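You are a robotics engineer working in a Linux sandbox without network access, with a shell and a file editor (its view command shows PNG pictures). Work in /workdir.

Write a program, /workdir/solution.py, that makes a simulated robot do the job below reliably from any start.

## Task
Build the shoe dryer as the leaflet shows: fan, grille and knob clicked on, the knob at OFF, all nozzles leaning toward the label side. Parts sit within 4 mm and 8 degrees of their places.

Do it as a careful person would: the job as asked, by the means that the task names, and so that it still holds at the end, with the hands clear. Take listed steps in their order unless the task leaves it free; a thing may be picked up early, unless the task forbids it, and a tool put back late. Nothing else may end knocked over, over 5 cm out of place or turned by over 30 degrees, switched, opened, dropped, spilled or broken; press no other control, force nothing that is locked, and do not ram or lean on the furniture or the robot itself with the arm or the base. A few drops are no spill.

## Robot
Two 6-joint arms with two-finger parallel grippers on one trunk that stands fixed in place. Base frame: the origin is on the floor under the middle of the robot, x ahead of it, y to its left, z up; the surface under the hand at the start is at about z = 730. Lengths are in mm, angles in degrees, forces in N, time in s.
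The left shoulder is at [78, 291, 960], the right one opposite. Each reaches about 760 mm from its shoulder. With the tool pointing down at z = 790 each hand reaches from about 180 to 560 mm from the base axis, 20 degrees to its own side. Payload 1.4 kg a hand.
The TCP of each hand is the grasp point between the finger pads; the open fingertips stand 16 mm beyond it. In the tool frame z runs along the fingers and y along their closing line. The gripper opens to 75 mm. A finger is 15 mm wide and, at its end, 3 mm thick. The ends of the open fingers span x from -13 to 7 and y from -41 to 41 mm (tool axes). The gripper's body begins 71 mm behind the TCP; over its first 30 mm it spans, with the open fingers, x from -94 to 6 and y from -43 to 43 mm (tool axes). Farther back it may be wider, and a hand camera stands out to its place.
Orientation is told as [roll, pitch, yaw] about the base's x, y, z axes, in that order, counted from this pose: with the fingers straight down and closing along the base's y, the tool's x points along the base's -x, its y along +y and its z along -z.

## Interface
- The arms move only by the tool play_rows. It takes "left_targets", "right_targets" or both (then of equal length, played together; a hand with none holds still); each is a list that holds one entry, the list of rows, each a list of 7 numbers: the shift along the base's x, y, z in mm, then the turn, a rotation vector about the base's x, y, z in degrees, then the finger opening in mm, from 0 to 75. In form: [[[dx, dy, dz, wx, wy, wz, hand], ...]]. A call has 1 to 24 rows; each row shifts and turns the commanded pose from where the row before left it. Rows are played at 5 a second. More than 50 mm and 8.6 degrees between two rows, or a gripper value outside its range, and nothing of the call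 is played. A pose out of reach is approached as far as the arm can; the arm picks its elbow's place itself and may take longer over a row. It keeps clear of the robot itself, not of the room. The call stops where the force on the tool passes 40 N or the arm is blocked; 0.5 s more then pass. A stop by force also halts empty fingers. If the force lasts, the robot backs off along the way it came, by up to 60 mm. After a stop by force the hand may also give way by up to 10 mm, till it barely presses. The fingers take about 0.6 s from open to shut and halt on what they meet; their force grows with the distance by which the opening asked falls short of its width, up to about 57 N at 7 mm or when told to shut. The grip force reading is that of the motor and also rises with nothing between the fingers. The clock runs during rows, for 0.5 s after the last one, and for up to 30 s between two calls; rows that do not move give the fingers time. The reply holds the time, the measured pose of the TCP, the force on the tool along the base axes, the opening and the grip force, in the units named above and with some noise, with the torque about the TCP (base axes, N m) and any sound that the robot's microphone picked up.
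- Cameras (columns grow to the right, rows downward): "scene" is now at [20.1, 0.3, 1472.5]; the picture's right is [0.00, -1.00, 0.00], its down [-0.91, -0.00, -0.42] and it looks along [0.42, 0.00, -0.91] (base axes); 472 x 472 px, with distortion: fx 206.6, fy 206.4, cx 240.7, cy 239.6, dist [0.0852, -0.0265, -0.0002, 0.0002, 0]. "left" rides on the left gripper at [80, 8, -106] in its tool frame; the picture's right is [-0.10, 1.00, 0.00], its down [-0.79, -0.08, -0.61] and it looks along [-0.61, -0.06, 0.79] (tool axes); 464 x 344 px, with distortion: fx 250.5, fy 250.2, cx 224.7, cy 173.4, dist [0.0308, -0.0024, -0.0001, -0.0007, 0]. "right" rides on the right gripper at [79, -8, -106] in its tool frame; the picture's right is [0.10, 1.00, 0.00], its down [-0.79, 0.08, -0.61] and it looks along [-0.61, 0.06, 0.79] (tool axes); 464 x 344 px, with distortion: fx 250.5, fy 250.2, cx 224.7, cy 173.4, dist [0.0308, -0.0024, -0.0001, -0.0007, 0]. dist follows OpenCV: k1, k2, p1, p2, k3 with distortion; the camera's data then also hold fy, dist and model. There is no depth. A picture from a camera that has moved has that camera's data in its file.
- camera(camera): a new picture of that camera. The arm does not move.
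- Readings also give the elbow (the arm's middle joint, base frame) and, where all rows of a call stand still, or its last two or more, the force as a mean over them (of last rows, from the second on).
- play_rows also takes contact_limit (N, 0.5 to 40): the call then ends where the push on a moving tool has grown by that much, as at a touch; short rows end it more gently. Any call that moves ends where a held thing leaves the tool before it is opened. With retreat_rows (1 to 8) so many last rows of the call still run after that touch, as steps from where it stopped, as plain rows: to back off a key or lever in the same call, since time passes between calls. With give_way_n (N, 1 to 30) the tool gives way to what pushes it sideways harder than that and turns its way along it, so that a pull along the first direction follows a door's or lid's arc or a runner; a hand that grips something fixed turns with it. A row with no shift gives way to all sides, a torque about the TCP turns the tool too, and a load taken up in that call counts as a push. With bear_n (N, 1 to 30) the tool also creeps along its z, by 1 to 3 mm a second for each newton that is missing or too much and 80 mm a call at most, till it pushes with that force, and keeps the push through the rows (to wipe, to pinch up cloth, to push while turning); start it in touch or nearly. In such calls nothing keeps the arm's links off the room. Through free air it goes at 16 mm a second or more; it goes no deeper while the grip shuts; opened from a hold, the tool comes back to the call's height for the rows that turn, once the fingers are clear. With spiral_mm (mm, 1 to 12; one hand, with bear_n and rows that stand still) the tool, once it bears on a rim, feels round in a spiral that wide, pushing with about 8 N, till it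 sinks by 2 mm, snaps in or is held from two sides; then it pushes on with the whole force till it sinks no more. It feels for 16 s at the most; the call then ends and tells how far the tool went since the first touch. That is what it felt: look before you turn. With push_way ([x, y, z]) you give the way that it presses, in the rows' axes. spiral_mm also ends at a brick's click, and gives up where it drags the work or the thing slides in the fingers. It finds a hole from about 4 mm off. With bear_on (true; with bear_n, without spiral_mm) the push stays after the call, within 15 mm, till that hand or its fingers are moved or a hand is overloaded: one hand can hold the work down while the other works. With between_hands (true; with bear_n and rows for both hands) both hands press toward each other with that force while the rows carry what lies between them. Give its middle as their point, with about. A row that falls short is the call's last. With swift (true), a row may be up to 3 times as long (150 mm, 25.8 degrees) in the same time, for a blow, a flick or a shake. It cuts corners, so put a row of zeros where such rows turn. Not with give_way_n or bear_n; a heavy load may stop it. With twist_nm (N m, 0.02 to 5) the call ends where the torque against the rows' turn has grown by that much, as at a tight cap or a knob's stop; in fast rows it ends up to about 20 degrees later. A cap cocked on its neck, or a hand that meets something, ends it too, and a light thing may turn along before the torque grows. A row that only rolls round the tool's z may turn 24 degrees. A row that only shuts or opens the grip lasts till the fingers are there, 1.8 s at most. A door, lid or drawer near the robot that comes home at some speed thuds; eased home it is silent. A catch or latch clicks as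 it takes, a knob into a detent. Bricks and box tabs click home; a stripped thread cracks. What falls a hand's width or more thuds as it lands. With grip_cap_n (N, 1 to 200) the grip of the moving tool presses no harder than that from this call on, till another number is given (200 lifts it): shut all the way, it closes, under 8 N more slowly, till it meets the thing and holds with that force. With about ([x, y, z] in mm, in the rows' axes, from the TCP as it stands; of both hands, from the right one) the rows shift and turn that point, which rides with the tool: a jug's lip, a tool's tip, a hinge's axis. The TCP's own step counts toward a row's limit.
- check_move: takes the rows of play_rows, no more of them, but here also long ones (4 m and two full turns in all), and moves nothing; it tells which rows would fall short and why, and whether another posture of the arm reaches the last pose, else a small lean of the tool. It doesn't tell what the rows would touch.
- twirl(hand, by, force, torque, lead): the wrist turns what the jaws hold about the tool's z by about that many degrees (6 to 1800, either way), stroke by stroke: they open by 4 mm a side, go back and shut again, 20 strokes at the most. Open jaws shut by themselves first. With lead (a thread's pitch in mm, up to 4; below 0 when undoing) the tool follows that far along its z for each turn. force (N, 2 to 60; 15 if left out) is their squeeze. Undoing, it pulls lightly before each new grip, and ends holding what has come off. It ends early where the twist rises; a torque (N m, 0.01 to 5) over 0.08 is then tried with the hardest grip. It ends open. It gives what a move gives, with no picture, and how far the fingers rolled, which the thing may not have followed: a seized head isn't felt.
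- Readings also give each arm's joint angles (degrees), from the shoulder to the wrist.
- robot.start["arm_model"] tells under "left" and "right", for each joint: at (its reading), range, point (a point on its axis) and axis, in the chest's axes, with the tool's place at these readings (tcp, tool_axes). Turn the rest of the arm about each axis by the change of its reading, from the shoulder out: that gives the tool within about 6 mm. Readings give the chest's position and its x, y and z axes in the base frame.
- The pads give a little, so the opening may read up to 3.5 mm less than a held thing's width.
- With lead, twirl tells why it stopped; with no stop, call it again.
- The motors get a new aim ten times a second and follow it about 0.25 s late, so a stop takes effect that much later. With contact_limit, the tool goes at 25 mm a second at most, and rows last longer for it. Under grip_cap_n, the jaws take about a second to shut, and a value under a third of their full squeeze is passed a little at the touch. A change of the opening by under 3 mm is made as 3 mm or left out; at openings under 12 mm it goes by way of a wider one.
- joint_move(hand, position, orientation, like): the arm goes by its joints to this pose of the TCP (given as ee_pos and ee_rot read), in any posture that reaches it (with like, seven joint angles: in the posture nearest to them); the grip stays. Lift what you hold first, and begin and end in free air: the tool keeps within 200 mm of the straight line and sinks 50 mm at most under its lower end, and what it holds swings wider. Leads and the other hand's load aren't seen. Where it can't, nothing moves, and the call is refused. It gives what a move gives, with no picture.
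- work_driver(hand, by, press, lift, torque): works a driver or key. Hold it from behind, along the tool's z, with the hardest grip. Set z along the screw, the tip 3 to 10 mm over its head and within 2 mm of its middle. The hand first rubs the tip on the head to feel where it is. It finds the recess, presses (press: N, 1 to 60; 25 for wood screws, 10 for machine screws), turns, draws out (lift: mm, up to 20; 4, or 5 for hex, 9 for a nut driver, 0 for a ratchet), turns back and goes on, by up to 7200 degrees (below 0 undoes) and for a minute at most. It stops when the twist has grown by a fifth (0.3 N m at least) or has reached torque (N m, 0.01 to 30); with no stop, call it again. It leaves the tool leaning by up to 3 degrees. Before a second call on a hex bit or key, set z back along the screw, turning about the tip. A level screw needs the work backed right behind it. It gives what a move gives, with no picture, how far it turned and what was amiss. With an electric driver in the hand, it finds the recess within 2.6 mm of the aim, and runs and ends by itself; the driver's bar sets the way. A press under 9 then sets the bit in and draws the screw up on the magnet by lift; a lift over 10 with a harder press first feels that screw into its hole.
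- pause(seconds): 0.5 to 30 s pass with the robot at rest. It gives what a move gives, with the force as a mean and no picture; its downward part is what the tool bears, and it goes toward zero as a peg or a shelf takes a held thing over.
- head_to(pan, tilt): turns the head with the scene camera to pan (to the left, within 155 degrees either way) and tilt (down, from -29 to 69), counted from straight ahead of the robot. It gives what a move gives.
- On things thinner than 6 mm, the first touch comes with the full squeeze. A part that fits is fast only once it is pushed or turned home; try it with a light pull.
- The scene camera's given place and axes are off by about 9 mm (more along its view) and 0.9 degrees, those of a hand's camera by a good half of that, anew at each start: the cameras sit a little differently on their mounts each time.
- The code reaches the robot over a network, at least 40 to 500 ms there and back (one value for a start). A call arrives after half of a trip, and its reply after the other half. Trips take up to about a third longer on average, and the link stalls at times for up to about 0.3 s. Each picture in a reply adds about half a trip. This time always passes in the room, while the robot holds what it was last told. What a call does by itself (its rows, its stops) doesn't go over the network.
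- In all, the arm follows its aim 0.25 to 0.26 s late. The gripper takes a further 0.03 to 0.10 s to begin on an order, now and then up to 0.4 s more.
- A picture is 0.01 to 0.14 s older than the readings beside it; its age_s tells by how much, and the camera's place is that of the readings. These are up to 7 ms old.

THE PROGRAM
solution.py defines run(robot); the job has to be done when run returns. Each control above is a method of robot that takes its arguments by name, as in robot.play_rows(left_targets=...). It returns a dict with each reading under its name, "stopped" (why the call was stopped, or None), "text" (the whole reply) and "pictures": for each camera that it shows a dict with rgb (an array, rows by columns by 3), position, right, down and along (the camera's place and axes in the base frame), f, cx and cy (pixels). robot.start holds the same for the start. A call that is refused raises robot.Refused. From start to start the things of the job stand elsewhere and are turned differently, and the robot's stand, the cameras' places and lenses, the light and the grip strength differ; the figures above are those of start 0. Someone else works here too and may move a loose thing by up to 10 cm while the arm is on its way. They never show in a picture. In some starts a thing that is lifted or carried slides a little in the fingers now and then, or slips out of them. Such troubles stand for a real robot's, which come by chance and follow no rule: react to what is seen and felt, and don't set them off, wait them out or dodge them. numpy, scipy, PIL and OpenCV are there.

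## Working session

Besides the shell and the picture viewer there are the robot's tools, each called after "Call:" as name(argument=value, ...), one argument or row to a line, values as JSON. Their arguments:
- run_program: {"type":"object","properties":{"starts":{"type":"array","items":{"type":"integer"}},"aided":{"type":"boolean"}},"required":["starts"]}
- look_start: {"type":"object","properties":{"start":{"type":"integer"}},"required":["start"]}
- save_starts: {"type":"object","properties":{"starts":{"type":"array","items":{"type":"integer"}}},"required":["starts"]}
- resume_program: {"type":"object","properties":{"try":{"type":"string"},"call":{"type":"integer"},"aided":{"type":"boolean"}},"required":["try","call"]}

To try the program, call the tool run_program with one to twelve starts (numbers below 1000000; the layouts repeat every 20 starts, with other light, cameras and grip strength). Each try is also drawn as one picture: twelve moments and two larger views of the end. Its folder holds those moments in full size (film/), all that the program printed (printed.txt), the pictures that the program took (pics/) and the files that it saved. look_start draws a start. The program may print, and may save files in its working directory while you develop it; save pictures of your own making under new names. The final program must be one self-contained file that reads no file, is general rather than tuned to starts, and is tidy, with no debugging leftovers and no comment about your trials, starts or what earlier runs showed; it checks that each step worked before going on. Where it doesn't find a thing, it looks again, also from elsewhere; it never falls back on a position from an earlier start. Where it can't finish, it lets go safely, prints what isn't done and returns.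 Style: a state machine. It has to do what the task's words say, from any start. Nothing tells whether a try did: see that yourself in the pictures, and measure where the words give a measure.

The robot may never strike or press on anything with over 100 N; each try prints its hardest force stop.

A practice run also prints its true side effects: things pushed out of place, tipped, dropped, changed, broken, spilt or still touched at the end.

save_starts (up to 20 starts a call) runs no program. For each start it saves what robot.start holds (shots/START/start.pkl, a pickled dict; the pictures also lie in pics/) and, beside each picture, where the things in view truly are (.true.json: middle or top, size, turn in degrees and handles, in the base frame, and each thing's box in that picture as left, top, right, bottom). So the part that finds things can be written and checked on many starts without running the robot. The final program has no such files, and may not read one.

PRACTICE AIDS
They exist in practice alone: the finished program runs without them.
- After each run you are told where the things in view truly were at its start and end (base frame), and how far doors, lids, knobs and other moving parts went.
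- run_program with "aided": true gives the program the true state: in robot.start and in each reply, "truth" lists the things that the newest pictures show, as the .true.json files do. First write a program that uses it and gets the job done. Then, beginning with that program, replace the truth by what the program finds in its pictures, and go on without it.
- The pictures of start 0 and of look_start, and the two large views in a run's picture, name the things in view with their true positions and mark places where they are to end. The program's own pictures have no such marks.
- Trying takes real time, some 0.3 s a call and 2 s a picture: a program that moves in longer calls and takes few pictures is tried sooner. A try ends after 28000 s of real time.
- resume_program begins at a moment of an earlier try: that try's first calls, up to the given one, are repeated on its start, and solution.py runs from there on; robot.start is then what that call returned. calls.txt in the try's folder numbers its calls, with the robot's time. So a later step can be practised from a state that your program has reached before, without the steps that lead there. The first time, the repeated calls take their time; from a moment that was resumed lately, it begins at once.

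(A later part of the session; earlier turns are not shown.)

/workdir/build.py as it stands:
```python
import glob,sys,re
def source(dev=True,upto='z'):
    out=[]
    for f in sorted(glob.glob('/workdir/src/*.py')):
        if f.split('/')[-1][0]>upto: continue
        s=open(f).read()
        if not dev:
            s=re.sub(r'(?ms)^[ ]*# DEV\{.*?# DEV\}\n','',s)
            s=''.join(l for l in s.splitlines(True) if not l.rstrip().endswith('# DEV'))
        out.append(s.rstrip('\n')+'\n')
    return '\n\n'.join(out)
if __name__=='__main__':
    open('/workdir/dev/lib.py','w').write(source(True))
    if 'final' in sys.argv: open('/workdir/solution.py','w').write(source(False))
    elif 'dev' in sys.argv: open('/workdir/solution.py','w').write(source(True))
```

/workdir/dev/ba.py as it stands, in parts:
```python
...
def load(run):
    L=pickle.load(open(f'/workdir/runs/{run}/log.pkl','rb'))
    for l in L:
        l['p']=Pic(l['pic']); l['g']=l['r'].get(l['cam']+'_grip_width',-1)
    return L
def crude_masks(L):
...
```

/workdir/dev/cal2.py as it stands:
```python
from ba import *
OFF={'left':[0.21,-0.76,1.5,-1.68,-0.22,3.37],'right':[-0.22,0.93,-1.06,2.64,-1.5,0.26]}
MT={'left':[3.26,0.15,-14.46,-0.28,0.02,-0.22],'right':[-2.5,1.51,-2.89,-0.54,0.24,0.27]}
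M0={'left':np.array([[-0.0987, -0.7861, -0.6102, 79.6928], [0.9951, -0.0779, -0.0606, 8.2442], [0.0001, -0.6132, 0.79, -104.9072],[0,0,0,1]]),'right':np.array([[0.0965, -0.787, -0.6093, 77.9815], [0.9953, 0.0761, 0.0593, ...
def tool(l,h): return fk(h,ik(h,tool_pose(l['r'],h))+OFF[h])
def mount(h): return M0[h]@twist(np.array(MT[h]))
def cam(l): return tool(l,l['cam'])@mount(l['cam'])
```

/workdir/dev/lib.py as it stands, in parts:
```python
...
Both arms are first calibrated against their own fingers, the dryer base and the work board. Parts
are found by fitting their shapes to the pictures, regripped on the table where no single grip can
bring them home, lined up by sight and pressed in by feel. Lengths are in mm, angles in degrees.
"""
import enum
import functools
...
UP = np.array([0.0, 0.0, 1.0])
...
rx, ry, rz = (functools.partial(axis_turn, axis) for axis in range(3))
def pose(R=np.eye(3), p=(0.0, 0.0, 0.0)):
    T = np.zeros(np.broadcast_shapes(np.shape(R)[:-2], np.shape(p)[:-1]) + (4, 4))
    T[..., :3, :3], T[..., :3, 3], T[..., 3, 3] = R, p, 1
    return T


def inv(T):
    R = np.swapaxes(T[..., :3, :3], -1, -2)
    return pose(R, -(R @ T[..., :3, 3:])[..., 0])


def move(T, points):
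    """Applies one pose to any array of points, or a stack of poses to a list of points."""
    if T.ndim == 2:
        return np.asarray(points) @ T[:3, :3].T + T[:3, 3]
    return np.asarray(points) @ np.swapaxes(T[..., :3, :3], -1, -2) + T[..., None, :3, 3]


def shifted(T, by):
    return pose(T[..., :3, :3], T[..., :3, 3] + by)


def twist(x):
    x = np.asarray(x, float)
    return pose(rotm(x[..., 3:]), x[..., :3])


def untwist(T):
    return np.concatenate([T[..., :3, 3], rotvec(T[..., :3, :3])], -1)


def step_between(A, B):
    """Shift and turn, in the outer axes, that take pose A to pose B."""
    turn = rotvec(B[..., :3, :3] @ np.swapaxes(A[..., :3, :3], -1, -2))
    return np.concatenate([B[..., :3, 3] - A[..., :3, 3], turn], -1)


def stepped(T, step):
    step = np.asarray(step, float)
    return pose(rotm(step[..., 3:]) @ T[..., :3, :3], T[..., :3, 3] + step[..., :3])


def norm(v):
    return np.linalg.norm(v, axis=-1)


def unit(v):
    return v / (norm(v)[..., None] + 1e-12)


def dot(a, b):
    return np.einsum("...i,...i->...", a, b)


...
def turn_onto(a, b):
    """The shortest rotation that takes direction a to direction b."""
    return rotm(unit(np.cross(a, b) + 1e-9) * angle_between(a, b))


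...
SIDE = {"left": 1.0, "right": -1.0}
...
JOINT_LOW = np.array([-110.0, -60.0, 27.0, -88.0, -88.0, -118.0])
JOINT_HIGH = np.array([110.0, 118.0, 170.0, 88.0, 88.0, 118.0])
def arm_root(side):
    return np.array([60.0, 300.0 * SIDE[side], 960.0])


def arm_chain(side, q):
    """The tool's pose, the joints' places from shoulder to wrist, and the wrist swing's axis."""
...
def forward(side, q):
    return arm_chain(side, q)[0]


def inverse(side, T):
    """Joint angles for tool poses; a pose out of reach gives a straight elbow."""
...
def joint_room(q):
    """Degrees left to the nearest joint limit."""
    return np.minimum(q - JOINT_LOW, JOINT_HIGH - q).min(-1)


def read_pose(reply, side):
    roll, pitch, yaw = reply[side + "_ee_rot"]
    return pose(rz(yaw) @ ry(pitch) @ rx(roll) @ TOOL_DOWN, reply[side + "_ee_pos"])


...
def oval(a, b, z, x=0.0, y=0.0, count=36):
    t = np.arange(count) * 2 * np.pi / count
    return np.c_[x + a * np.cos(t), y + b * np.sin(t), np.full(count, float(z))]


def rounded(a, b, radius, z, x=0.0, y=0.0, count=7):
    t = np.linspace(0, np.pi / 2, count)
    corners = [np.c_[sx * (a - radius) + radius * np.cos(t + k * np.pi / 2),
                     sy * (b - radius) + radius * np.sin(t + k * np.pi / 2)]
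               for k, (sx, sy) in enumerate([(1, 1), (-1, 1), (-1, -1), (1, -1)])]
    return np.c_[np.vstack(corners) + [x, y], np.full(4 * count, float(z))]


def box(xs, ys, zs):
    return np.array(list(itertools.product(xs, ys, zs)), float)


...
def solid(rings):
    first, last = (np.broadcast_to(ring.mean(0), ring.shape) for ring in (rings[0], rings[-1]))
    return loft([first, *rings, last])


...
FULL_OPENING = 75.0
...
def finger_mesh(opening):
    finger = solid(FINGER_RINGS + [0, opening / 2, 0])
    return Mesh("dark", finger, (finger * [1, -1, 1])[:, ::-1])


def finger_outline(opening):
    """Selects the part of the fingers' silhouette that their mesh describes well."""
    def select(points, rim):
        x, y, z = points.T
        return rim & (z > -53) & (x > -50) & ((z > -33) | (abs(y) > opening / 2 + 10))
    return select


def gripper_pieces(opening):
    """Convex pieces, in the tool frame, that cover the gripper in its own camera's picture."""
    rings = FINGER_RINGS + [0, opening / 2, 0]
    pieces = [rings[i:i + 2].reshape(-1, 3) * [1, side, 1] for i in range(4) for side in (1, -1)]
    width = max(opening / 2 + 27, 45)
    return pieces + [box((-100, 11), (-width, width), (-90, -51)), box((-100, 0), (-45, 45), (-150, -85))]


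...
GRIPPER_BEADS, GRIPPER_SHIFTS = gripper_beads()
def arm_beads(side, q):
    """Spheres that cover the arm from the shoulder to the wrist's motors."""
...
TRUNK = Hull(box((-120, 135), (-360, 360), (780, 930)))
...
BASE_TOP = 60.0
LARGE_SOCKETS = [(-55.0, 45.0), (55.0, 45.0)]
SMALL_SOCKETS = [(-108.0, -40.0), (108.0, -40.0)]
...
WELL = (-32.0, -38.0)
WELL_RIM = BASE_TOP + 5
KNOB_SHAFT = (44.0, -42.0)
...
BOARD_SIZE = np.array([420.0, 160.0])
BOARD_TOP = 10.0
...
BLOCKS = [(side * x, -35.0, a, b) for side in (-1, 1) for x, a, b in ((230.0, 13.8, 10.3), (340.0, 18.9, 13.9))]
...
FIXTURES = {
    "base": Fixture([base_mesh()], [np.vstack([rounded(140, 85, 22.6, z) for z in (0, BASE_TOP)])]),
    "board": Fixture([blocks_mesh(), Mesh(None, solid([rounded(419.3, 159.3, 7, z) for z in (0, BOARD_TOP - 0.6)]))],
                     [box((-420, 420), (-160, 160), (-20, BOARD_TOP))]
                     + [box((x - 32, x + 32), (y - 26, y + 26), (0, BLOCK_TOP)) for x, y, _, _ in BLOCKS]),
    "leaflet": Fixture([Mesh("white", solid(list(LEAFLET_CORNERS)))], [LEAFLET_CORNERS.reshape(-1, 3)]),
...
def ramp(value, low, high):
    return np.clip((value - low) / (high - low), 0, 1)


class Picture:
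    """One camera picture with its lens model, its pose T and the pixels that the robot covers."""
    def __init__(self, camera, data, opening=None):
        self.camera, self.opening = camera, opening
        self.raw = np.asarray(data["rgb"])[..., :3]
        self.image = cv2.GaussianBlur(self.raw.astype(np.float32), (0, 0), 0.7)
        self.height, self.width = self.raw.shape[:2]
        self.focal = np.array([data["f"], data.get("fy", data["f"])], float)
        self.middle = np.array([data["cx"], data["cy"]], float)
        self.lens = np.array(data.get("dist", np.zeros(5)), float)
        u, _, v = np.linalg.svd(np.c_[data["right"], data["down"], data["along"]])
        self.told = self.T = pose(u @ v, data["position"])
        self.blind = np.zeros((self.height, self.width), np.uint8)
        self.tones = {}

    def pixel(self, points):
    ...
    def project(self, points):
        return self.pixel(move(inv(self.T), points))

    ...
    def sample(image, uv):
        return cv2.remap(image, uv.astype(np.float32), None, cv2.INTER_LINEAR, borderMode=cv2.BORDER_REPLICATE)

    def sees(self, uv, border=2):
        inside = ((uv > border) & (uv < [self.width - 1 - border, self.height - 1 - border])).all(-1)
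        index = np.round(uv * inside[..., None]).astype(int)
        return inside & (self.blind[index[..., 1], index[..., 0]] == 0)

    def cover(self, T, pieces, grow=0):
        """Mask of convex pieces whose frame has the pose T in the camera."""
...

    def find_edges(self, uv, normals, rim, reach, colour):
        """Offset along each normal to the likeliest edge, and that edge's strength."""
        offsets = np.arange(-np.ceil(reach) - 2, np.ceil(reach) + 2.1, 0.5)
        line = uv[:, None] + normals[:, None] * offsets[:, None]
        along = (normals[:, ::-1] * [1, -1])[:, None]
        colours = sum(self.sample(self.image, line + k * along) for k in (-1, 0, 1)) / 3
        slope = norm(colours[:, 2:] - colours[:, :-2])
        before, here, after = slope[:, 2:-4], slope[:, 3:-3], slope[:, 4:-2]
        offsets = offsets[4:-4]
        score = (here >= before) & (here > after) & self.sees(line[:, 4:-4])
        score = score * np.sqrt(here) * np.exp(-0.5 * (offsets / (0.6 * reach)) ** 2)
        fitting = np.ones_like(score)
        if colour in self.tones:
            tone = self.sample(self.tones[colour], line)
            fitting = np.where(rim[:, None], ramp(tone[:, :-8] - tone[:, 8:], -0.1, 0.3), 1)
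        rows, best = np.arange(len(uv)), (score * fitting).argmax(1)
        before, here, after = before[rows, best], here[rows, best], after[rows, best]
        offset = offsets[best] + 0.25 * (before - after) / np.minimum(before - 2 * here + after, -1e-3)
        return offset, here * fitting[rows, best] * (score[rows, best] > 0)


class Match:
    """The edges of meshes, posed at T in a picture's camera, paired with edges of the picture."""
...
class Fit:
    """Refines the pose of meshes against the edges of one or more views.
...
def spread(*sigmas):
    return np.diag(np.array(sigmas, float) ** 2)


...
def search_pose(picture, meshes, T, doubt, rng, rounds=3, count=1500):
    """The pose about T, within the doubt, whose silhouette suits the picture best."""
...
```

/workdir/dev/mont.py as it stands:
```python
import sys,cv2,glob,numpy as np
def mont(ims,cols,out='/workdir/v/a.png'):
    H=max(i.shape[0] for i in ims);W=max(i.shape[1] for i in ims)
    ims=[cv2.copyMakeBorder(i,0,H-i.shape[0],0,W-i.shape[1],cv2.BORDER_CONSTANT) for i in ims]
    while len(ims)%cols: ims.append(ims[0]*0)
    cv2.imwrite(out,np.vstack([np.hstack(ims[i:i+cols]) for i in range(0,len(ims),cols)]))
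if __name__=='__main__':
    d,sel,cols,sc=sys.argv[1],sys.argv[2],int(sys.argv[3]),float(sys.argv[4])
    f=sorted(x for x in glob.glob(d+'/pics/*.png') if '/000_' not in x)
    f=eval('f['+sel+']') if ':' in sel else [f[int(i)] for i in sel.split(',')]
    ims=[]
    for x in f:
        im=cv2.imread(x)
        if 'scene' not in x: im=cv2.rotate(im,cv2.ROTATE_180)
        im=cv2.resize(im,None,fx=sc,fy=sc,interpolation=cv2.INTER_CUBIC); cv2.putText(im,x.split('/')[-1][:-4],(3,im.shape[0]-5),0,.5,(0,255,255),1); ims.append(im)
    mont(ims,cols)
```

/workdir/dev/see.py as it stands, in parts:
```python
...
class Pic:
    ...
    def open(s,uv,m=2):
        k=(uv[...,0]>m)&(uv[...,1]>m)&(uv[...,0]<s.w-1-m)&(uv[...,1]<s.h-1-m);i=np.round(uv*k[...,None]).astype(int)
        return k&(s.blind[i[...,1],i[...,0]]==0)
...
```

View /workdir/v/a.png

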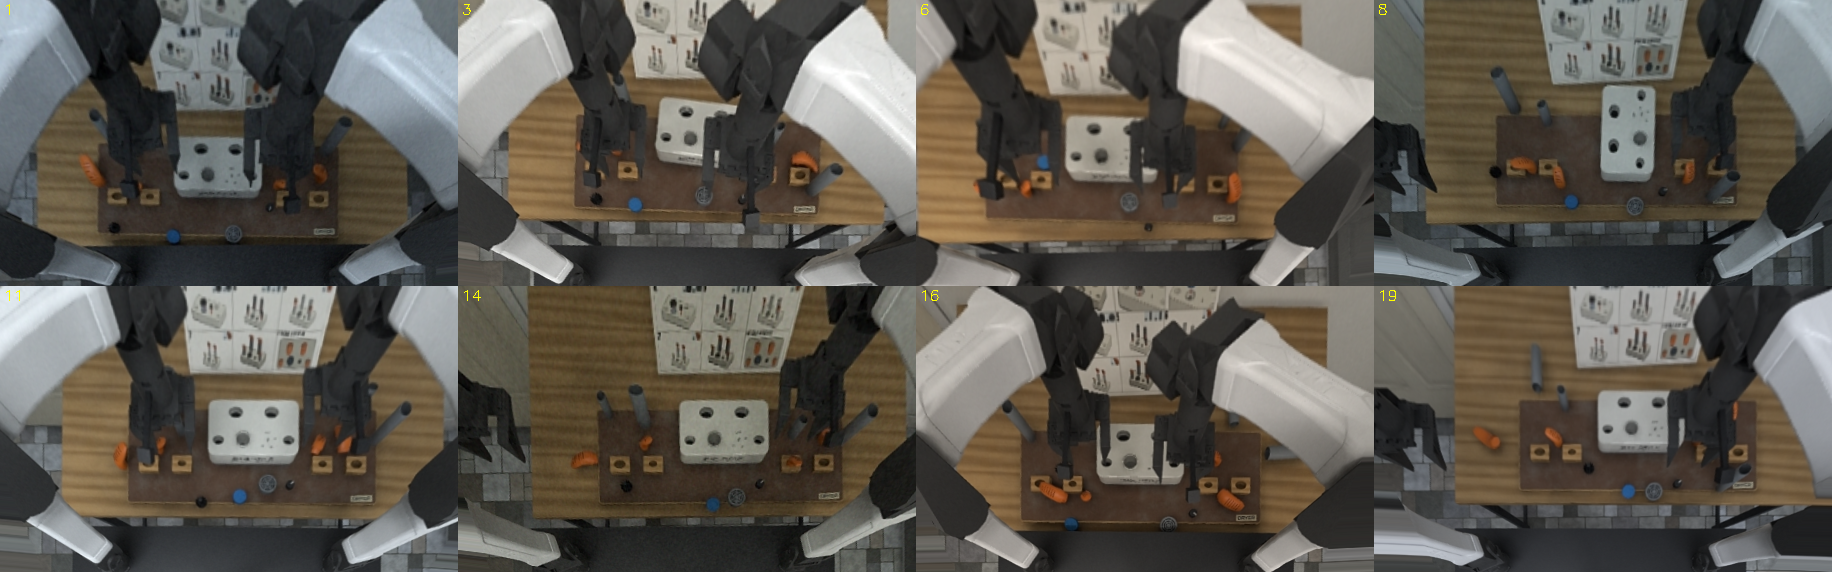

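```bash
cd /workdir/dev; cat > t11.py <<'E'
import cal2
from sh import *
L=cal2.load('006_start2');cal2.crude_masks(L);B=pose(rz(73),[449,84,740]);S={}
th=json.load(open('/workdir/shots/2/pics/000_scene.true.json'))['things']
Wh={}
for i,l in enumerate(L):
    if not l.get('masked'): continue
    p=Picture(l['cam'],l['pic']);p.blind=cv2.dilate(l['p'].blind,np.ones((5,5),np.uint8));p.T=cal2.cam(l);l['P']=p
    uv=p.project(move(B,np.array([[x,y,60.] for x in np.arange(-120,121,10) for y in np.arange(-70,71,10)])));uv=uv[p.sees(uv)]
    if len(uv)>100:
        c=p.sample(p.image,uv[None])[0];c=c[c[:,1]>np.percentile(c[:,1],50)];Wh.setdefault(l['cam'],[]).append(np.median(c,0))
for h in Wh: W=np.array(Wh[h]);print(h,W.mean(0),W.std(0),W[:,1].min(),W[:,1].max());Wh[h]=W.mean(0)
for l in L:
    if 'P' not in l: continue
    p=l['P']
    for t in th:
        if 'board' in t['name'] or 'base' in t['name']: continue
        c=np.array(t['centre']);C=move(inv(p.T),c)
        if not 60<C[2]<260: continue
        uv=p.project(c+np.random.default_rng(0).normal(size=(40,3))*4);uv=uv[p.sees(uv)]
        if len(uv)>30:
            v=(p.sample(p.image,uv[None])[0]+3)/Wh[l['cam']];S.setdefault(t['name'].split()[-1],[]).append(np.c_[np.log(v[:,0]/v[:,1]),np.log(v[:,2]/v[:,1]),v[:,1]])
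for k,v in S.items(): v=np.vstack(v);print(k,len(v),np.percentile(v,[15,50,85],axis=0).T.round(2).tolist())
for s in range(20):
    d=pickle.load(open(f'/workdir/shots/{s}/start.pkl','rb'));print(s,[inverse(h,read_pose(d,h)).round(0)[[0,1,2,3]].tolist()+[d[h+'_ee_pos'][2]] for h in SIDE],end=';')
E
python3 t11.py
```

```text
left [191.82 189.1  174.76] [11.73 11.56 10.91] 169.14445 225.07486
right [186.18 180.3  164.83] [16.55 16.14 14.97] 148.33176 210.31433
rotor 475 [[-0.02, 0.01, 0.09], [-0.05, 0.02, 0.07], [0.09, 0.17, 0.25]]
grille 595 [[-0.05, -0.04, -0.01], [0.05, 0.07, 0.08], [0.22, 0.43, 0.66]]
knob 479 [[-0.03, -0.01, 0.07], [0.0, 0.05, 0.08], [0.02, 0.17, 0.26]]
tube 560 [[-0.03, -0.01, 0.0], [0.03, 0.05, 0.06], [0.3, 0.41, 0.48]]
nozzle 659 [[0.59, 0.65, 0.73], [-1.04, -0.78, -0.59], [0.26, 0.4, 0.49]]
filter 280 [[-0.74, -0.7, -0.0], [0.04, 0.45, 0.47], [0.02, 0.44, 0.59]]
0 [[-27.0, 9.0, 94.0, 76.0, 980.1], [-28.0, 5.0, 100.0, 75.0, 977.2]];1 [[-26.0, 8.0, 85.0, 88.0, 1027.5], [41.0, 11.0, 81.0, 88.0, 1028.8]];2 [[-12.0, 8.0, 84.0, 88.0, 1030.8], [-23.0, 6.0, 99.0, 75.0, 979.8]];3 [[-29.0, 13.0, 90.0, 77.0, 981.0], [40.0, 8.0, 85.0, 88.0, 1027.5]];4 [[-32.0, 17.0, 85.0, 78.0, 980.1], [26.0, 8.0, 88.0, 83.0, 1013.2]];5 [[30.0, 5.0, 99.0, 75.0, 979.2], [30.0, 13.0, 90.0, 77.0, 980.2]];6 [[-23.0, 2.0, 91.0, 87.0, 1032.5], [46.0, 21.0, 79.0, 79.0, 980.4]];7 [[23.0, 5.0, 99.0, 75.0, 978.6], [-43.0, 4.0, 92.0, 84.0, 1020.3]];8 [[28.0, 5.0, 100.0, 75.0, 979.0], [16.0, 13.0, 90.0, 77.0, 981.3]];9 [[-31.0, 15.0, 87.0, 77.0, 980.0], [33.0, 19.0, 82.0, 79.0, 979.9]];10 [[30.0, 5.0, 95.0, 80.0, 1001.7], [26.0, 8.0, 85.0, 87.0, 1028.1]];11 [[-31.0, 16.0, 86.0, 78.0, 980.3], [15.0, 11.0, 92.0, 76.0, 979.9]];12 [[-33.0, 19.0, 82.0, 79.0, 979.9], [11.0, 8.0, 85.0, 88.0,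 1031.1]];13 [[36.0, 5.0, 100.0, 75.0, 979.7], [-31.0, 5.0, 92.0, 82.0, 1010.6]];14 [[20.0, 6.0, 99.0, 75.0, 978.5], [7.0, 13.0, 91.0, 77.0, 980.2]];15 [[-9.0, 5.0, 87.0, 87.0, 1030.9], [43.0, 14.0, 89.0, 77.0, 980.1]];16 [[-29.0, 12.0, 91.0, 77.0, 980.1], [43.0, 14.0, 89.0, 77.0, 979.9]];17 [[-17.0, 15.0, 88.0, 77.0, 980.3], [-31.0, 5.0, 95.0, 80.0, 1002.1]];18 [[24.0, 6.0, 91.0, 82.0, 1010.2], [24.0, 3.0, 95.0, 82.0, 1007.6]];19 [[24.0, 5.0, 99.0, 75.0, 978.3], [23.0, 2.0, 91.0, 87.0, 1029.6]];
```

```bash
cd /workdir; python3 - <<'E'
s=open('src/d_vision.py').read()
s=s.replace('''    def find_edges(self, uv, normals, rim, reach, colour):''','''    def cover_beads(self, centres, radii):
        """Mask of spheres in the room."""
        mask, centres = np.zeros_like(self.blind), move(inv(self.T), centres)
        for centre, radius in zip(centres, radii):
            if centre[2] > radius / 2 and norm(centre[:2]) < 1.7 * centre[2] + 2 * radius:
                rim = unit(oval(1, 1, 0, count=12) @ turn_onto(UP, centre).T) * radius + centre
                mask |= self.cover(np.eye(4), [rim])
        return mask

    def white_at(self, points):
        """The colour of the brighter pixels among those that show these points."""
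        uv = self.project(points)
        colours = self.sample(self.image, uv[None])[0][self.sees(uv)]
        return np.median(colours[colours[:, 1] >= np.percentile(colours[:, 1], 60)], 0)

    def shade(self, white):
        """Works out how much each pixel is like each colour of the job."""
        light = np.log((self.image + 4) / (white + 4)).astype(np.float32)
        red, blue = light[..., 0] - light[..., 1], light[..., 2] - light[..., 1]
        bright, warm = np.exp(light[..., 1]), red - blue
        neutral, orange = ramp(warm, 0.25, 0.08) * ramp(warm, -0.55, -0.3), ramp(red, 0.36, 0.56)
        self.bright = bright
        self.tones = {"white": neutral * ramp(bright, 0.45, 0.75), "dark": neutral * ramp(bright, 0.95, 0.65),
                      "orange": orange, "blue": ramp(warm, -0.3, -0.7),
                      "wood": ramp(-blue - red, -0.02, 0.1) * ramp(warm, 0.2, 0.35) * (1 - orange)}

    def find_edges(self, uv, normals, rim, reach, colour):''')
s=s.replace("self.tones = {}\n","self.tones, self.bright, self.joints = {}, None, None\n",1)
open('src/d_vision.py','w').write(s)
E
cat > src/e_rig.py <<'E'
# ---------------------------------------------------------------- calibration

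TABLE_LEVEL = 730.0
WANDER = np.array([0.7, 0.7, 0.7, 0.15, 0.15, 0.15])


def gravity_levers(side, q):
    """The hand's lever arms about the shoulder, the elbow and the two wrist joints, near 1 in size."""
    T, places, swing_axis = arm_chain(side, q)
    middle = T[..., :3, 3] - T[..., :3, :3] @ [40, 0, 100]
    axes = [rz(q[..., 0])[..., 1]] * 3 + [swing_axis]
    return np.stack([-np.cross(axis, middle - place)[..., 2] / scale
                     for axis, place, scale in zip(axes, places, (400, 300, 100, 70))], -1)


class Rig:
    """A Kalman filter for the arms' errors, the scene camera's error and the fixtures' places.

    Each arm has six joint offsets, four sag gains, and a tool twist that wanders with the posture.
    """

    ARM = {"left": 0, "right": 16}
    SCENE = slice(32, 38)
    LEVEL = 38
    PLACE = {"base": slice(39, 42), "board": slice(42, 45), "leaflet": slice(45, 48)}
    PLACE_DOUBT = np.array([14.0, 14.0, 3.0])

    def __init__(self, start):
        self.state = np.zeros(48)
        self.state[self.LEVEL] = TABLE_LEVEL
        self.doubt = self.last_joints = None
        self.told_mount = {side: inv(read_pose(start, side)) @ Picture(side, start["pictures"][side]).told for side in SIDE}
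        self.mount = dict(self.told_mount)
        self.forget()

    def forget(self):
        """Keeps the estimates as a starting point but trusts them no more than at first."""
        arm = [1, 1.2, 1.5, 2.5, 2.5, 2.5, 0.4, 0.4, 0.4, 0.4, *WANDER]
        self.doubt = spread(*arm, *arm, 5, 5, 8, 0.6, 0.6, 0.6, 1.5, *np.tile(self.PLACE_DOUBT, 3))
        self.last_joints = {side: np.full(6, 1e3) for side in SIDE}

    def put(self, name, place):
        """Sets a fixture's x, y and heading anew, with the doubt of a rough search."""
        where = self.PLACE[name]
        self.state[where] = place
        self.doubt[where, :] = self.doubt[:, where] = 0
        self.doubt[where, where] = spread(*self.PLACE_DOUBT)

    @property
    def level(self):
        return self.state[self.LEVEL]

    def place(self, name, state=None):
        state = self.state if state is None else state
        x, y, turn = np.moveaxis(state[..., self.PLACE[name]], -1, 0)
        return pose(rz(turn), np.stack([x, y, state[..., self.LEVEL] + BOARD_TOP * (name == "base")], -1))

    def _memory(self, side, q):
        return np.exp(-norm((q - self.last_joints[side]) * [1, 1, 1, 0.5, 0.4, 0.3]) / 25)

    def _errors(self, side, q, state):
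        arm = state[..., self.ARM[side]:self.ARM[side] + 16]
        sag = arm[..., 6:10] * gravity_levers(side, q)
        offsets = arm[..., :6] + np.pad(sag, [(0, 0)] * (sag.ndim - 1) + [(1, 1)])
        return offsets, twist(arm[..., 10:] * self._memory(side, q)[..., None])

    def tool(self, side, q, state=None):
        """The tool's true pose at these joint readings."""
        offsets, wander = self._errors(side, q, self.state if state is None else state)
        return forward(side, q + offsets) @ wander

    def aim(self, side, T):
        """The joint readings at which the tool truly has the pose T."""
        q = inverse(side, T)
        for _ in range(2):
            offsets, wander = self._errors(side, q, self.state)
            q = inverse(side, T @ inv(wander)) - offsets
        return q

    def camera(self, picture, state=None):
        state = self.state if state is None else state
        if picture.camera == "scene":
            return picture.told @ twist(state[..., self.SCENE])
        return self.tool(picture.camera, picture.joints, state) @ self.mount[picture.camera]

    def fit_mount(self, side, pictures, rng=None):
        """Finds where a hand's camera sits from the fingers in its pictures; with rng, from scratch."""
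        opening = round(float(np.median([picture.opening for picture in pictures])), 1)
        fingers, bare = [finger_mesh(opening)], [copy.copy(picture) for picture in pictures]
        for picture in bare:
            picture.blind = np.zeros_like(picture.blind)
        told, doubt = inv(self.told_mount[side]), spread(6, 4, 7, 0.4, 0.4, 0.4)
        start = search_pose(bare[0], fingers, told, doubt, rng) if rng else inv(self.mount[side])
        fit = Fit([(picture, np.eye(4), (), 0.03) for picture in bare], fingers, start, doubt,
                  (6, 4, 3, 2), told, finger_outline(opening))
        if fit.quality > 0.5:
            self.mount[side] = inv(fit.T)
        print('mount', side, untwist(inv(self.told_mount[side]) @ inv(fit.T)).round(2), round(fit.quality, 2))  # DEV
        return fit.quality > 0.5

    def drift(self, picture):
        """Lets the wandering twist fade as the arm has moved to this picture's posture."""
        if picture.camera in SIDE:
            where = slice(self.ARM[picture.camera] + 10, self.ARM[picture.camera] + 16)
            kept = min(self._memory(picture.camera, picture.joints), 0.97)
            self.state[where] *= kept
            self.doubt[where, :] *= kept
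            self.doubt[:, where] *= kept
            self.doubt[where, where] += (1 - kept ** 2) * spread(*WANDER)
            self.last_joints[picture.camera] = picture.joints

    def observe(self, picture, name, others, rng):
        """Learns from a fixture in a picture. Tells whether it was where expected, or None if out of view."""
        states = self.state + np.vstack([np.zeros(48), 0.01 * np.eye(48)])
        seen = inv(self.camera(picture, states)) @ self.place(name, states)
        slopes = untwist(inv(seen[0]) @ seen[1:]).T / 0.01
        coarse = 3 if picture.camera == "scene" or name == "leaflet" else 1
        doubt = slopes @ self.doubt @ slopes.T + spread(0.25, 0.25, 0.35, 0.07, 0.07, 0.05) * coarse ** 2
        meshes, T = FIXTURES[name].meshes, seen[0]
        sample = Match(picture, meshes, T, 2, others, spacing=6)
        if len(sample.points) < 20:
            return None
        pull = sample.slopes(T)
        blur = np.sqrt(np.percentile(dot(pull @ doubt, pull), 90))
        start = search_pose(picture, meshes[:1], T, doubt, rng) if blur > 4 else T
        fit = Fit([(picture, np.eye(4), others, 0.01)], meshes, start, doubt, (8, 6, 4, 3, 2, 2)[-6 if blur > 2 else -4:], T)
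        change = untwist(inv(T) @ fit.T)
        surprise = change @ np.linalg.solve(doubt, change)
        self.note = name, fit.count, round(fit.quality, 2), round(surprise, 1), round(blur, 1)  # DEV
        if fit.count < 30:
            return None
        if fit.quality < 0.45 or surprise > 45:
            return False
        gain = self.doubt @ slopes.T @ np.linalg.inv(doubt)
        self.state += gain @ change
        self.doubt -= gain @ (doubt - fit.doubt) @ gain.T
        self.doubt = (self.doubt + self.doubt.T) / 2
        return True


# ---------------------------------------------------------------- the table seen from above

PLAN_STEP = 4.0
PLAN_X = np.arange(100, 1000, PLAN_STEP)
PLAN_Y = np.arange(-760, 760, PLAN_STEP)


def plan_points(z):
    x, y = np.meshgrid(PLAN_X, PLAN_Y, indexing="ij")
    return np.dstack([x, y, z + 0 * x])


def search_plan(picture, tone, z, patches, turns):
    """Place and heading at which weighted level polygons suit a tone of the picture best."""
    uv = picture.project(plan_points(z))
    plan = ((picture.sample(tone, uv) - 0.5) * picture.sees(uv)).astype(np.float32)
    half = int(max(norm(polygon[:, :2]).max() for polygon, _ in patches) / PLAN_STEP) + 1
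    best = (-np.inf,)
    for turn in turns:
        pattern = np.zeros((2 * half + 1,) * 2, np.float32)
        for polygon, weight in patches:
            corners = (polygon @ rz(turn).T)[:, 1::-1] / PLAN_STEP + half
            cv2.fillConvexPoly(pattern, np.round(corners * 8).astype(np.int32), weight, shift=3)
        _, score, _, (column, row) = cv2.minMaxLoc(cv2.filter2D(plan, -1, pattern, borderType=cv2.BORDER_CONSTANT))
        best = max(best, (score, PLAN_X[row], PLAN_Y[column], turn))
    return np.array(best[1:])


def search_base(picture, level):
    holes = [(oval(20, 15, 0, *at), -5) for at in LARGE_SOCKETS] + [(oval(15, 12, 0, *at), -5) for at in SMALL_SOCKETS]
    patches = [(rounded(172, 117, 40, 0), -1.5), (rounded(144, 89, 23, 0), 0), (rounded(136, 81, 20, 0), 1),
               (oval(21, 21, 0, *WELL), -2), *holes]
    whiteness = picture.tones["white"] * ramp(picture.bright, 0.6, 0.9)
    return search_plan(picture, whiteness, level + BOARD_TOP + BASE_TOP, patches, np.arange(-180, 180, 3))


def search_board(picture, level):
    patches = [(rounded(450, 190, 5, 0), 1), (rounded(420, 160, 5, 0), -1), (rounded(390, 130, 5, 0), 0)]
    patches += [(rounded(32, 26, 3, 0, x, y), 2) for x, y, _, _ in BLOCKS]
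    wood = 0.5 + (picture.tones["wood"] - 0.5) * (1 - picture.tones["white"]) * (1 - picture.tones["dark"])
    return search_plan(picture, wood, level + BOARD_TOP + 4, patches, np.r_[-110:-69:2, 70:111:2])


def search_leaflet(picture, level):
    patches = [(rounded(50, 245, 2, 0, 15), -1.5), (rounded(35, 212, 2, 0, 35), 1)]
    paper = 0.5 + (picture.tones["white"] - picture.tones["wood"]) / 2
    return search_plan(picture, paper, level, patches, np.arange(-24, 25, 2))
E
sed -i 's/^import enum$/import copy\nimport enum/' src/a_geometry.py
cat > src/g_world.py <<'E'
# ---------------------------------------------------------------- keeping clear


class World:
    """The table, the fixtures and the parts, as obstacles."""

    REACH = 60.0

    def __init__(self, rig):
        self.rig, self.parts = rig, []
        self.unknown_below = TABLE_LEVEL + 150

    def solids(self, skip=()):
        """Every obstacle as (owner, pose, hull)."""
        found = [("trunk", np.eye(4), TRUNK)]
        for name, fixture in FIXTURES.items():
            T = self.rig.place(name)
            found += [(name, T, hull) for hull in fixture.hulls]
        found += [(part, part.T, hull) for part in self.parts if part.T is not None for hull in part.kind.hulls]
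        return [solid for solid in found if solid[0] not in skip]

    def ground(self, points):
        """Height of the table or the board under points."""
        on_board = (abs(move(inv(self.rig.place("board")), points)[..., :2]) < BOARD_SIZE).all(-1)
        return self.rig.level + BOARD_TOP * on_board

    def room(self, centres, radii, solids):
        """For each set of spheres, the gap to the nearest obstacle; gaps over REACH are not told apart."""
        floor = max(self.rig.level, self.unknown_below)
        gaps = np.minimum((centres[..., 2] - radii).min(-1) - floor, self.REACH)
        lows, highs = (centres - radii[:, None]).min(-2), (centres + radii[:, None]).max(-2)
        for owner, T, hull in solids:
            corners = move(T, hull.verts)
            low, high = corners.min(0), corners.max(0)
            sets = np.flatnonzero(np.maximum(low - highs, lows - high).max(-1) < gaps)
            if len(sets):
                apart = np.maximum(low - centres[sets], centres[sets] - high).max(-1) - radii
                rows, columns = np.nonzero(apart < gaps[sets, None])
                points = move(inv(T), centres[sets[rows], columns])
                distance = hull.distance(points)
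                if owner == "base":
                    distance = base_distance(points, distance)
                np.minimum.at(gaps, sets[rows], distance - radii[columns])
        return gaps

    def clearance(self, side, q, opening, solids, load=None):
        """Gap between the obstacles and an arm in postures q, with a load's spheres in the tool frame."""
        spheres = GRIPPER_BEADS + np.outer(GRIPPER_SHIFTS * opening, [0, 1, 0, 0])
        if load is not None:
            spheres = np.vstack([spheres, load])
        centres, radii = arm_beads(side, q)
        centres = np.concatenate([move(forward(side, q), spheres[:, :3]), centres[:, 3:]], 1)
        return self.room(centres, np.r_[spheres[:, 3], radii[3:]], solids)

    def in_sight(self, eyes, target, solids):
        """Which eyes have a free line to the target."""
        line = target + (eyes - target)[:, None] * np.linspace(0.12, 1, 16)[:, None]
        gaps = np.full(len(eyes), np.inf)
        for _, T, hull in solids:
            gaps = np.minimum(gaps, hull.distance(move(inv(T), line)).min(-1))
        return gaps > 4


def base_distance(points, to_box):
    """Adds the well, its rim and the knob's shaft to the distance from the base's box."""
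    from_well, height = norm(points[:, :2] - WELL), points[:, 2]
    rim = np.maximum(abs(from_well - 24) - 1.5, height - WELL_RIM)
    shaft = np.maximum(norm(points[:, :2] - KNOB_SHAFT) - 3, height - BASE_TOP - 11)
    return np.minimum(np.minimum(rim, shaft), np.maximum(to_box, 21 - from_well))


def joint_path(corners):
    """Postures along straight lines in joint space, close enough for clearance tests."""
    path = [corners[0][None]]
    for a, b in zip(corners, corners[1:]):
        count = int(norm((b - a) * [9, 9, 8, 4.5, 3.5, 2.2]) / 16) + 2
        path.append(np.linspace(a, b, count)[1:])
    return np.vstack(path)


def plan_path(world, side, start, goal, opening, solids, load, rng):
    """A joint path that keeps well clear of everything, except near its two ends."""
    ends = np.array([start, goal])
    end_gaps, end_tools = world.clearance(side, ends, opening, solids, load), forward(side, ends)

    def is_clear(path, margin):
        for stride in (4, 1):
            away = [norm((path[::stride] - end) * [7, 7, 6, 4, 3, 2]) for end in ends]
            needed = np.minimum(*(gap - 1 + 0.2 * far for gap, far in zip(end_gaps, away)))
            if (world.clearance(side, path[::stride], opening, solids, load) < np.minimum(needed, margin)).any():
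                return False
        return True

    def raised(i, count):
        inward = unit((arm_root(side) - end_tools[i, :3, 3]) * [1, 1, 0])
        shift = (rng.uniform(10, 190, (count, 1)) * UP + rng.uniform(-10, 130, (count, 1)) * inward
                 + rng.normal(0, 15, (count, 3)) - rng.uniform(0, 50, (count, 1)) * end_tools[i, :3, 2])
        return np.clip(inverse(side, shifted(end_tools[i], shift)), JOINT_LOW + 4, JOINT_HIGH - 4)

    firsts, lasts = raised(0, 60), raised(1, 60)
    routes = [[start, goal]] + [[start, a, b, goal] for a, b in zip(firsts, lasts)]
    routes += [[start, a + share * (b - a), goal] for a, b, share in zip(firsts, lasts, rng.uniform(0, 1, 40))]
    paths = sorted(map(joint_path, routes), key=len)
    for margin in (22, 12):
        for path in paths:
            if is_clear(path, margin):
                return path
    return None
E
cat > src/h_arm.py <<'E'
# ---------------------------------------------------------------- moving an arm


class Setback(Exception):
    """A step did not work; the state machine decides what to do next."""


PARKED = np.array([42.0, -4.0, 96.0, 70.0, 0.0, 0.0])


class Arm:
    """Moves one arm to true poses, through the calibration and round the obstacles."""

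    def __init__(self, robot, world, side, rng):
        self.robot, self.world, self.rig, self.side, self.rng = robot, world, world.rig, side, rng
        self.reply, self.opening = robot.start, FULL_OPENING
        self.held = None

    @property
    def joints(self):
        return inverse(self.side, read_pose(self.reply, self.side))

    @property
    def tool(self):
        return self.rig.tool(self.side, self.joints)

    @property
    def width(self):
        return self.reply[self.side + "_grip_width"]

    def play(self, steps, **options):
        """Plays steps of shift and turn at the present opening; tells why they were cut short, if so."""
        rows = [[*map(float, step), float(self.opening)] for step in steps]
        for first in range(0, len(rows), 24):
            self.reply = self.robot.play_rows(**{self.side + "_targets": [rows[first:first + 24]]}, **options)
            if self.reply["stopped"]:
                print('  stopped', self.side, self.reply["time_s"], self.reply["stopped"])  # DEV
                return self.reply["stopped"]
        return None

    def follow(self, tools, pace, rest=1, **options):
        """Goes through true tool poses in rows of at most pace mm, then rests for some rows."""
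        poses = np.concatenate([read_pose(self.reply, self.side)[None], forward(self.side, self.rig.aim(self.side, tools))])
        steps = step_between(poses[:-1], poses[1:])
        marks = np.r_[0, np.cumsum(np.maximum(norm(steps[:, :3]) / pace, norm(steps[:, 3:]) / min(7.5, pace / 3)))]
        at = np.linspace(0, marks[-1], int(marks[-1]) + 2)
        i = np.clip(np.searchsorted(marks, at) - 1, 0, len(steps) - 1)
        poses = stepped(poses[i], steps[i] * ((at - marks[i]) / (np.diff(marks)[i] + 1e-9))[:, None])
        return self.play([*step_between(poses[:-1], poses[1:]), *np.zeros((rest, 6))], **options)

    def glide(self, goal, pace=15, **options):
        """Moves the tool in a straight line."""
        start = self.tool
        step = step_between(start, goal)
        shares = np.linspace(0, 1, int(norm(step) / 15) + 2)[1:, None]
        return self.follow(stepped(start, shares * step), pace, **options)

    def settle(self, goal, within=0.8, point=(0, 0, 0), tries=4):
        """Corrects what friction and sag leave, till a point of the tool is near enough to its goal."""
        for _ in range(tries):
            error = step_between(self.tool, goal)
            if norm(move(goal, point) - move(self.tool, point)) < within and norm(error[3:]) < 1.2 * within:
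                break
            self.follow(goal[None], 10)

    def posture_for(self, goal):
        return inverse(self.side, goal)

    def travel(self, goal, skip=()):
        """Goes to a tool pose along a planned path."""
        load = None if self.held is None else self.held.spheres()
        width = self.opening if self.held is None else self.width
        start = inverse(self.side, self.tool)
        path = plan_path(self.world, self.side, start, inverse(self.side, goal), width, self.world.solids(skip), load, self.rng)
        if path is None:
            raise Setback("no free path")
        stopped = self.follow(forward(self.side, path[1:]), 42 if self.held is None else 30, rest=2)
        if stopped:
            raise Setback("a move was stopped: " + str(stopped))

    def park(self):
        goal = PARKED * [SIDE[self.side], 1, 1, 1, 1, 1]
        if abs(self.joints - goal).max() > 8:
            self.travel(forward(self.side, goal))

    def set_opening(self, opening, rows=2, **options):
        self.opening = float(np.clip(opening, 0, FULL_OPENING))
        self.play(np.zeros((rows, 6)), **options)

    def viewpoints(self, target, distances, dips=(35, 88), count=2500):
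        """Random reachable tool poses whose camera shows the target clear of the fingers."""
        uniform = functools.partial(self.rng.uniform, size=count)
        way = rz(uniform(-180, 180)) @ ry(uniform(*dips))
        facing = way @ rx(uniform(-75, 75)) @ np.array([[0, 0, 1], [1, 0, 0], [0, 1, 0.0]]) @ rx(uniform(-19, -11))
        cameras = pose(facing, target - way[..., 0] * uniform(*distances)[:, None])
        tools = cameras @ inv(self.rig.mount[self.side])
        postures = inverse(self.side, tools)
        good = joint_room(postures) > 6
        return tools[good], postures[good], cameras[good, :3, 3]

    def go_view(self, target, distances, cost, dips=(35, 88), skip=()):
        """Travels to the free viewpoint that costs least; tells whether there was one."""
        tools, postures, eyes = self.viewpoints(target, distances, dips)
        solids = self.world.solids()
        sights = self.world.solids(skip)
        for chunk in np.array_split(np.argsort(cost(postures, eyes)), max(1, len(tools) // 16)):
            if len(chunk):
                free = self.world.clearance(self.side, postures[chunk], FULL_OPENING, solids) > 25
                for i in chunk[free & self.world.in_sight(eyes[chunk], target, sights)][:2]:
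                    with contextlib.suppress(Setback):
                        self.travel(tools[i])
                        return True
        return False
E
sed -i 's/^import copy$/import contextlib\nimport copy/' src/a_geometry.py
cat > src/i_eyes.py <<'E'
# ---------------------------------------------------------------- looking


class Eyes:
    """Takes pictures, masks the robot in them, and keeps the calibration up to date from them."""

    def __init__(self, robot, world, arms, rng):
        self.robot, self.world, self.rig, self.arms, self.rng = robot, world, world.rig, arms, rng
        self.white = {}

    def shoot(self, camera):
        picture = Picture(camera, self.robot.camera(camera=camera)["pictures"][camera])
        picture.postures = {side: inverse(side, arm.tool) for side, arm in self.arms.items() if side != camera}
        if camera in SIDE:
            picture.opening = self.arms[camera].width
            picture.joints = inverse(camera, picture.told @ inv(self.rig.told_mount[camera]))
        self.prepare(picture)
        return picture

    def prepare(self, picture):
        """Gives a picture its best known pose, its mask and its tones."""
        picture.T = self.rig.camera(picture)
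        edges = [np.linspace(a, b, 12) for a, b in itertools.combinations(TRUNK.verts, 2)]
        blind = picture.cover(inv(picture.T), [np.vstack(edges)]) if picture.T[0, 3] < 140 else 0 * picture.blind
        for side, q in picture.postures.items():
            hand = move(forward(side, q), [(-30, y, z) for y in (-35, 35) for z in (-15, -70)] + [(-44, 0, -150), (70, 0, -112)])
            blind |= picture.cover_beads(*arm_beads(side, q)) | picture.cover_beads(hand, np.full(len(hand), 60))
        if picture.camera in SIDE:
            blind |= picture.cover(inv(self.rig.mount[picture.camera]), gripper_pieces(picture.opening), grow=3)
        picture.blind = blind
        if picture.camera in self.white:
            picture.shade(self.white[picture.camera])

    def balance(self, picture):
        """Takes a camera's white from the top of the base."""
        top = box(np.arange(-110, 111, 10), np.arange(-60, 61, 10), [BASE_TOP])
        self.white[picture.camera] = picture.white_at(move(self.rig.place("base"), top))
        picture.shade(self.white[picture.camera])

    def screens(self, picture, skip=()):
        """The meshes that can hide things in a picture, posed in its camera."""
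        back = inv(picture.T)
        found = [(FIXTURES[name].meshes[0], back @ self.rig.place(name)) for name in ("base", "board") if name not in skip]
        return found + [(part.kind.meshes[0], back @ part.T) for part in self.world.parts
                        if part.T is not None and part not in skip]

    def learn(self, picture, names=("base", "board"), more=()):
        """Updates the calibration from the fixtures in a picture; tells for each whether it fitted."""
        self.rig.drift(picture)
        results = {}
        for name in names:
            results[name] = self.rig.observe(picture, name, [*self.screens(picture, [name]), *more], self.rng)
            picture.T = self.rig.camera(picture)
            if results[name] is not None: picture.notes = getattr(picture, 'notes', []) + [(results[name], *self.rig.note)]  # DEV
        return results

    def find_fixtures(self):
        """Finds the base, the board and the leaflet in a new picture of the scene camera."""
        picture = self.shoot("scene")
        middle = plan_points(self.rig.level + BASE_TOP)[40:150:2, 100:280:2].reshape(-1, 3)
        uv = picture.project(middle)
        colours = picture.sample(picture.image, uv[None])[0][picture.sees(uv)]
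        picture.shade(np.median(colours[np.argsort(colours.min(1))[-len(colours) // 20:]], 0))
        self.rig.put("base", search_base(picture, self.rig.level))
        self.balance(picture)
        self.rig.put("board", search_board(picture, self.rig.level))
        self.rig.put("leaflet", search_leaflet(picture, self.rig.level))
        return picture, self.learn(picture, ("board", "base", "leaflet"))

    def survey(self, side):
        """Pictures of the base and of this arm's half of the table, from postures that differ widely."""
        arm, pictures = self.arms[side], []
        base, board = self.rig.place("base")[:3, 3], self.rig.place("board")[:3, 3]
        spots = [(-110, 60), (-90, 260), (-60, 440), (130, 420), (170, 200), (20, 250)]
        targets = [base + BASE_TOP * UP] * 3 + [board + [x, y * SIDE[side], 25] for x, y in spots]

        def cost(postures, eyes):
            novelty = [norm((postures - picture.joints) * [1, 1, 1, 1, 1, 0.6]) for picture in pictures]
            return norm(eyes - target) / 6 + 0.1 * abs(postures[:, 5]) - np.min([*novelty, np.full(len(eyes), 55)], 0)

        for target in targets:
            if not arm.go_view(target, (220, 460), cost, (40, 88), skip=["base", "board"]):
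                continue
            picture = self.shoot(side)
            if not pictures:
                self.balance(picture)
                if not self.rig.fit_mount(side, [picture], self.rng):
                    continue
                self.prepare(picture)
            self.learn(picture)
            pictures.append(picture)
        return pictures

    def recalibrate(self, pictures):
        """Goes through the pictures once more, now that the estimates are close."""
        for side in SIDE:
            self.rig.fit_mount(side, [picture for picture in pictures if picture.camera == side])
        self.rig.forget()
        for picture in pictures:
            self.prepare(picture)
            self.learn(picture, ("base", "board", "leaflet") if picture.camera == "scene" else ("base", "board"))
E
python3 build.py; cat > solution.py <<'E'
import sys,pickle,time
sys.path.insert(0,'/workdir/dev')
from lib import *
def run(robot):
    t0=time.process_time()
    rng=np.random.default_rng(0);rig=Rig(robot.start);world=World(rig)
    for n in rig.PLACE: rig.put(n,[2000,0,0])
    arms={s:Arm(robot,world,s,rng) for s in SIDE};eyes=Eyes(robot,world,arms,rng)
    for a in arms.values(): a.park()
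    p,res=eyes.find_fixtures();print(p.notes,rig.state[38:].round(1))
    P=[]
    for s in SIDE:
        P+=eyes.survey(s);arms[s].park()
    for q in P: print(q.camera[0],q.joints.round(0),getattr(q,'notes',None));q.notes=[]
    P.append(p);p.notes=[]
    eyes.recalibrate(P)
    for q in P: print(q.camera[0],q.notes)
    print(rig.state.round(1),time.process_time()-t0)
    for q in P: q.image=q.tones=q.bright=None
    pickle.dump((rig,eyes.white,P),open('survey.pkl','wb'))
E
```

```text
(no output)
```

Call:
run_program(
  starts=[0],
)

```text
start 0: the program ran to its end; ended at 92 s after 44 calls; force stops 0; side effects: none; picture: runs/011_start0/film.png
truly, at the start (base frame, mm): white dryer base middle [485.0, 70.0, 775.0], turned -90.0 degrees; blue air filter middle [329.0, 187.0, 747.0], turned 31.0 degrees; short air tube middle [584.0, 349.0, 777.0], turned 21.0 degrees; small orange nozzle middle [466.0, 314.0, 751.0], turned 99.0 degrees; short air tube middle [515.0, -158.0, 777.0], turned -166.0 degrees; small orange nozzle middle [456.0, -195.0, 771.0], turned 33.0 degrees; large orange nozzle middle [405.0, 446.0, 780.0], turned 26.0 degrees; long air tube middle [335.0, -451.0, 747.0], turned 174.0 degrees; large orange nozzle middle [439.0, -402.0, 744.0], turned 0.0 degrees; black fan rotor middle [293.0, 305.0, 754.0], turned 167.0 degrees; grey fan grille middle [261.0, -37.0, 747.0], turned 94.0 degrees; black timer knob middle [333.0, -117.0, 748.0], turned -92.0 degrees; brown work board middle [430.0, 70.0, 744.0], turned -90.0 degrees
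truly, at the end (base frame, mm): white dryer base middle [485.0, 70.0, 775.0], turned -90.0 degrees; blue air filter middle [329.0, 187.0, 747.0], turned 31.0 degrees; short air tube middle [584.0, 349.0, 777.0], turned 21.0 degrees; small orange nozzle middle [466.0, 314.0, 751.0], turned 99.0 degrees; short air tube middle [515.0, -158.0, 777.0], turned -166.0 degrees; small orange nozzle middle [456.0, -195.0, 771.0], turned 33.0 degrees; long air tube middle [585.0, 289.0, 805.0], turned 147.0 degrees; large orange nozzle middle [405.0, 446.0, 780.0], turned 26.0 degrees; long air tube middle [335.0, -451.0, 747.0], turned 174.0 degrees; large orange nozzle middle [439.0, -402.0, 744.0], turned 0.0 degrees; black fan rotor middle [293.0, 305.0, 754.0], turned 167.0 degrees; grey fan grille middle [261.0, -37.0, 747.0], turned 94.0 degrees; black timer knob middle [333.0, -117.0, 748.0], turned -92.0 degrees
oard', 54, np.float64(0.74), np.float64(1.1), np.float64(0.6))]
l [(False, 'base', 60, np.float64(0.13), np.float64(1.2), np.float64(1.2)), (True, 'board', 287, np.float64(0.59), np.float64(5.0), np.float64(1.8))]
l [(True, 'board', 193, np.float64(0.48), np.float64(2.6), np.float64(1.6))]
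l [(True, 'board', 172, np.float64(0.47), np.float64(2.1), np.float64(1.3))]
l [(True, 'base', 84, np.float64(0.94), np.float64(10.6), np.float64(1.1)), (True, 'board', 102, np.float64(0.56), np.float64(0.6), np.float64(0.8))]
l [(True, 'board', 240, np.float64(0.57), np.float64(12.2), np.float64(1.2))]
r [(True, 'base', 243, np.float64(0.81), np.float64(0.0), np.float64(26.7)), (False, 'board', 146, np.float64(0.42), np.float64(1.3), np.float64(0.6))]
r [(True, 'base', 284, np.float64(0.76), np.float64(1.1), np.float64(2.5))]
r [(True, 'base', 284, np.float64(0.57), np.float64(2.8), np.float64(1.5)), (False, 'board', 91, np.float64(0.12), np.float64(0.1), np.float64(0.7))]
r [(True, 'base', 198, np.float64(0.84), np.float64(1.7), np.float64(1.7)), (True, 'board', 160, np.float64(0.64), np.float64(2.4), np.float64(0.7))]
r [(True, 'base', 128, np.float64(0.72), np.float64(5.5), np.float64(2.1)), (True, 'board', 247, np.float64(0.7), np.float64(1.1), np.float64(0.7))]
r [(True, 'board', 161, np.float64(0.45), np.float64(1.0), np.float64(1.6))]
r [(False, 'board', 220, np.float64(0.39), np.float64(3.0), np.float64(1.4))]
r [(True, 'base', 70, np.float64(0.74), np.float64(2.6), np.float64(1.7)), (True, 'board', 114, np.float64(0.59), np.float64(5.1), np.float64(0.7))]
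r [(False, 'base', 73, np.float64(0.16), np.float64(0.5), np.float64(1.5)), (False, 'board', 253, np.float64(0.35), np.float64(3.1), np.float64(1.3))]
s [(True, 'base', 99, np.float64(0.92), np.float64(0.0), np.float64(2.7)), (True, 'board', 252, np.float64(0.64), np.float64(3.0), np.float64(0.6)), (True, 'leaflet', 93, np.float64(0.67), np.float64(0.2), np.float64(3.8))]
[ 9.000e-01 -1.000e-01  8.000e-01 -1.000e+00 -1.700e+00 -4.200e+00
 -0.000e+00 -2.000e-01  3.000e-01  2.000e-01  4.000e-01  9.000e-01
 -1.100e+00 -2.000e-01 -1.000e-01 -2.000e-01  1.000e+00  0.000e+00
 -6.000e-01 -1.300e+00 -2.800e+00 -2.300e+00  3.000e-01  2.000e-01
  4.000e-01 -9.000e-01 -0.000e+00 -0.000e+00 -0.000e+00  0.000e+00
 -0.000e+00  0.000e+00  4.100e+00 -9.000e-01 -1.490e+01  2.000e-01
 -0.000e+00 -2.000e-01  7.281e+02  4.895e+02  7.330e+01 -8.950e+01
  4.328e+02  7.310e+01 -8.910e+01  7.232e+02  4.760e+01 -9.600e+00] 5.74218705
```

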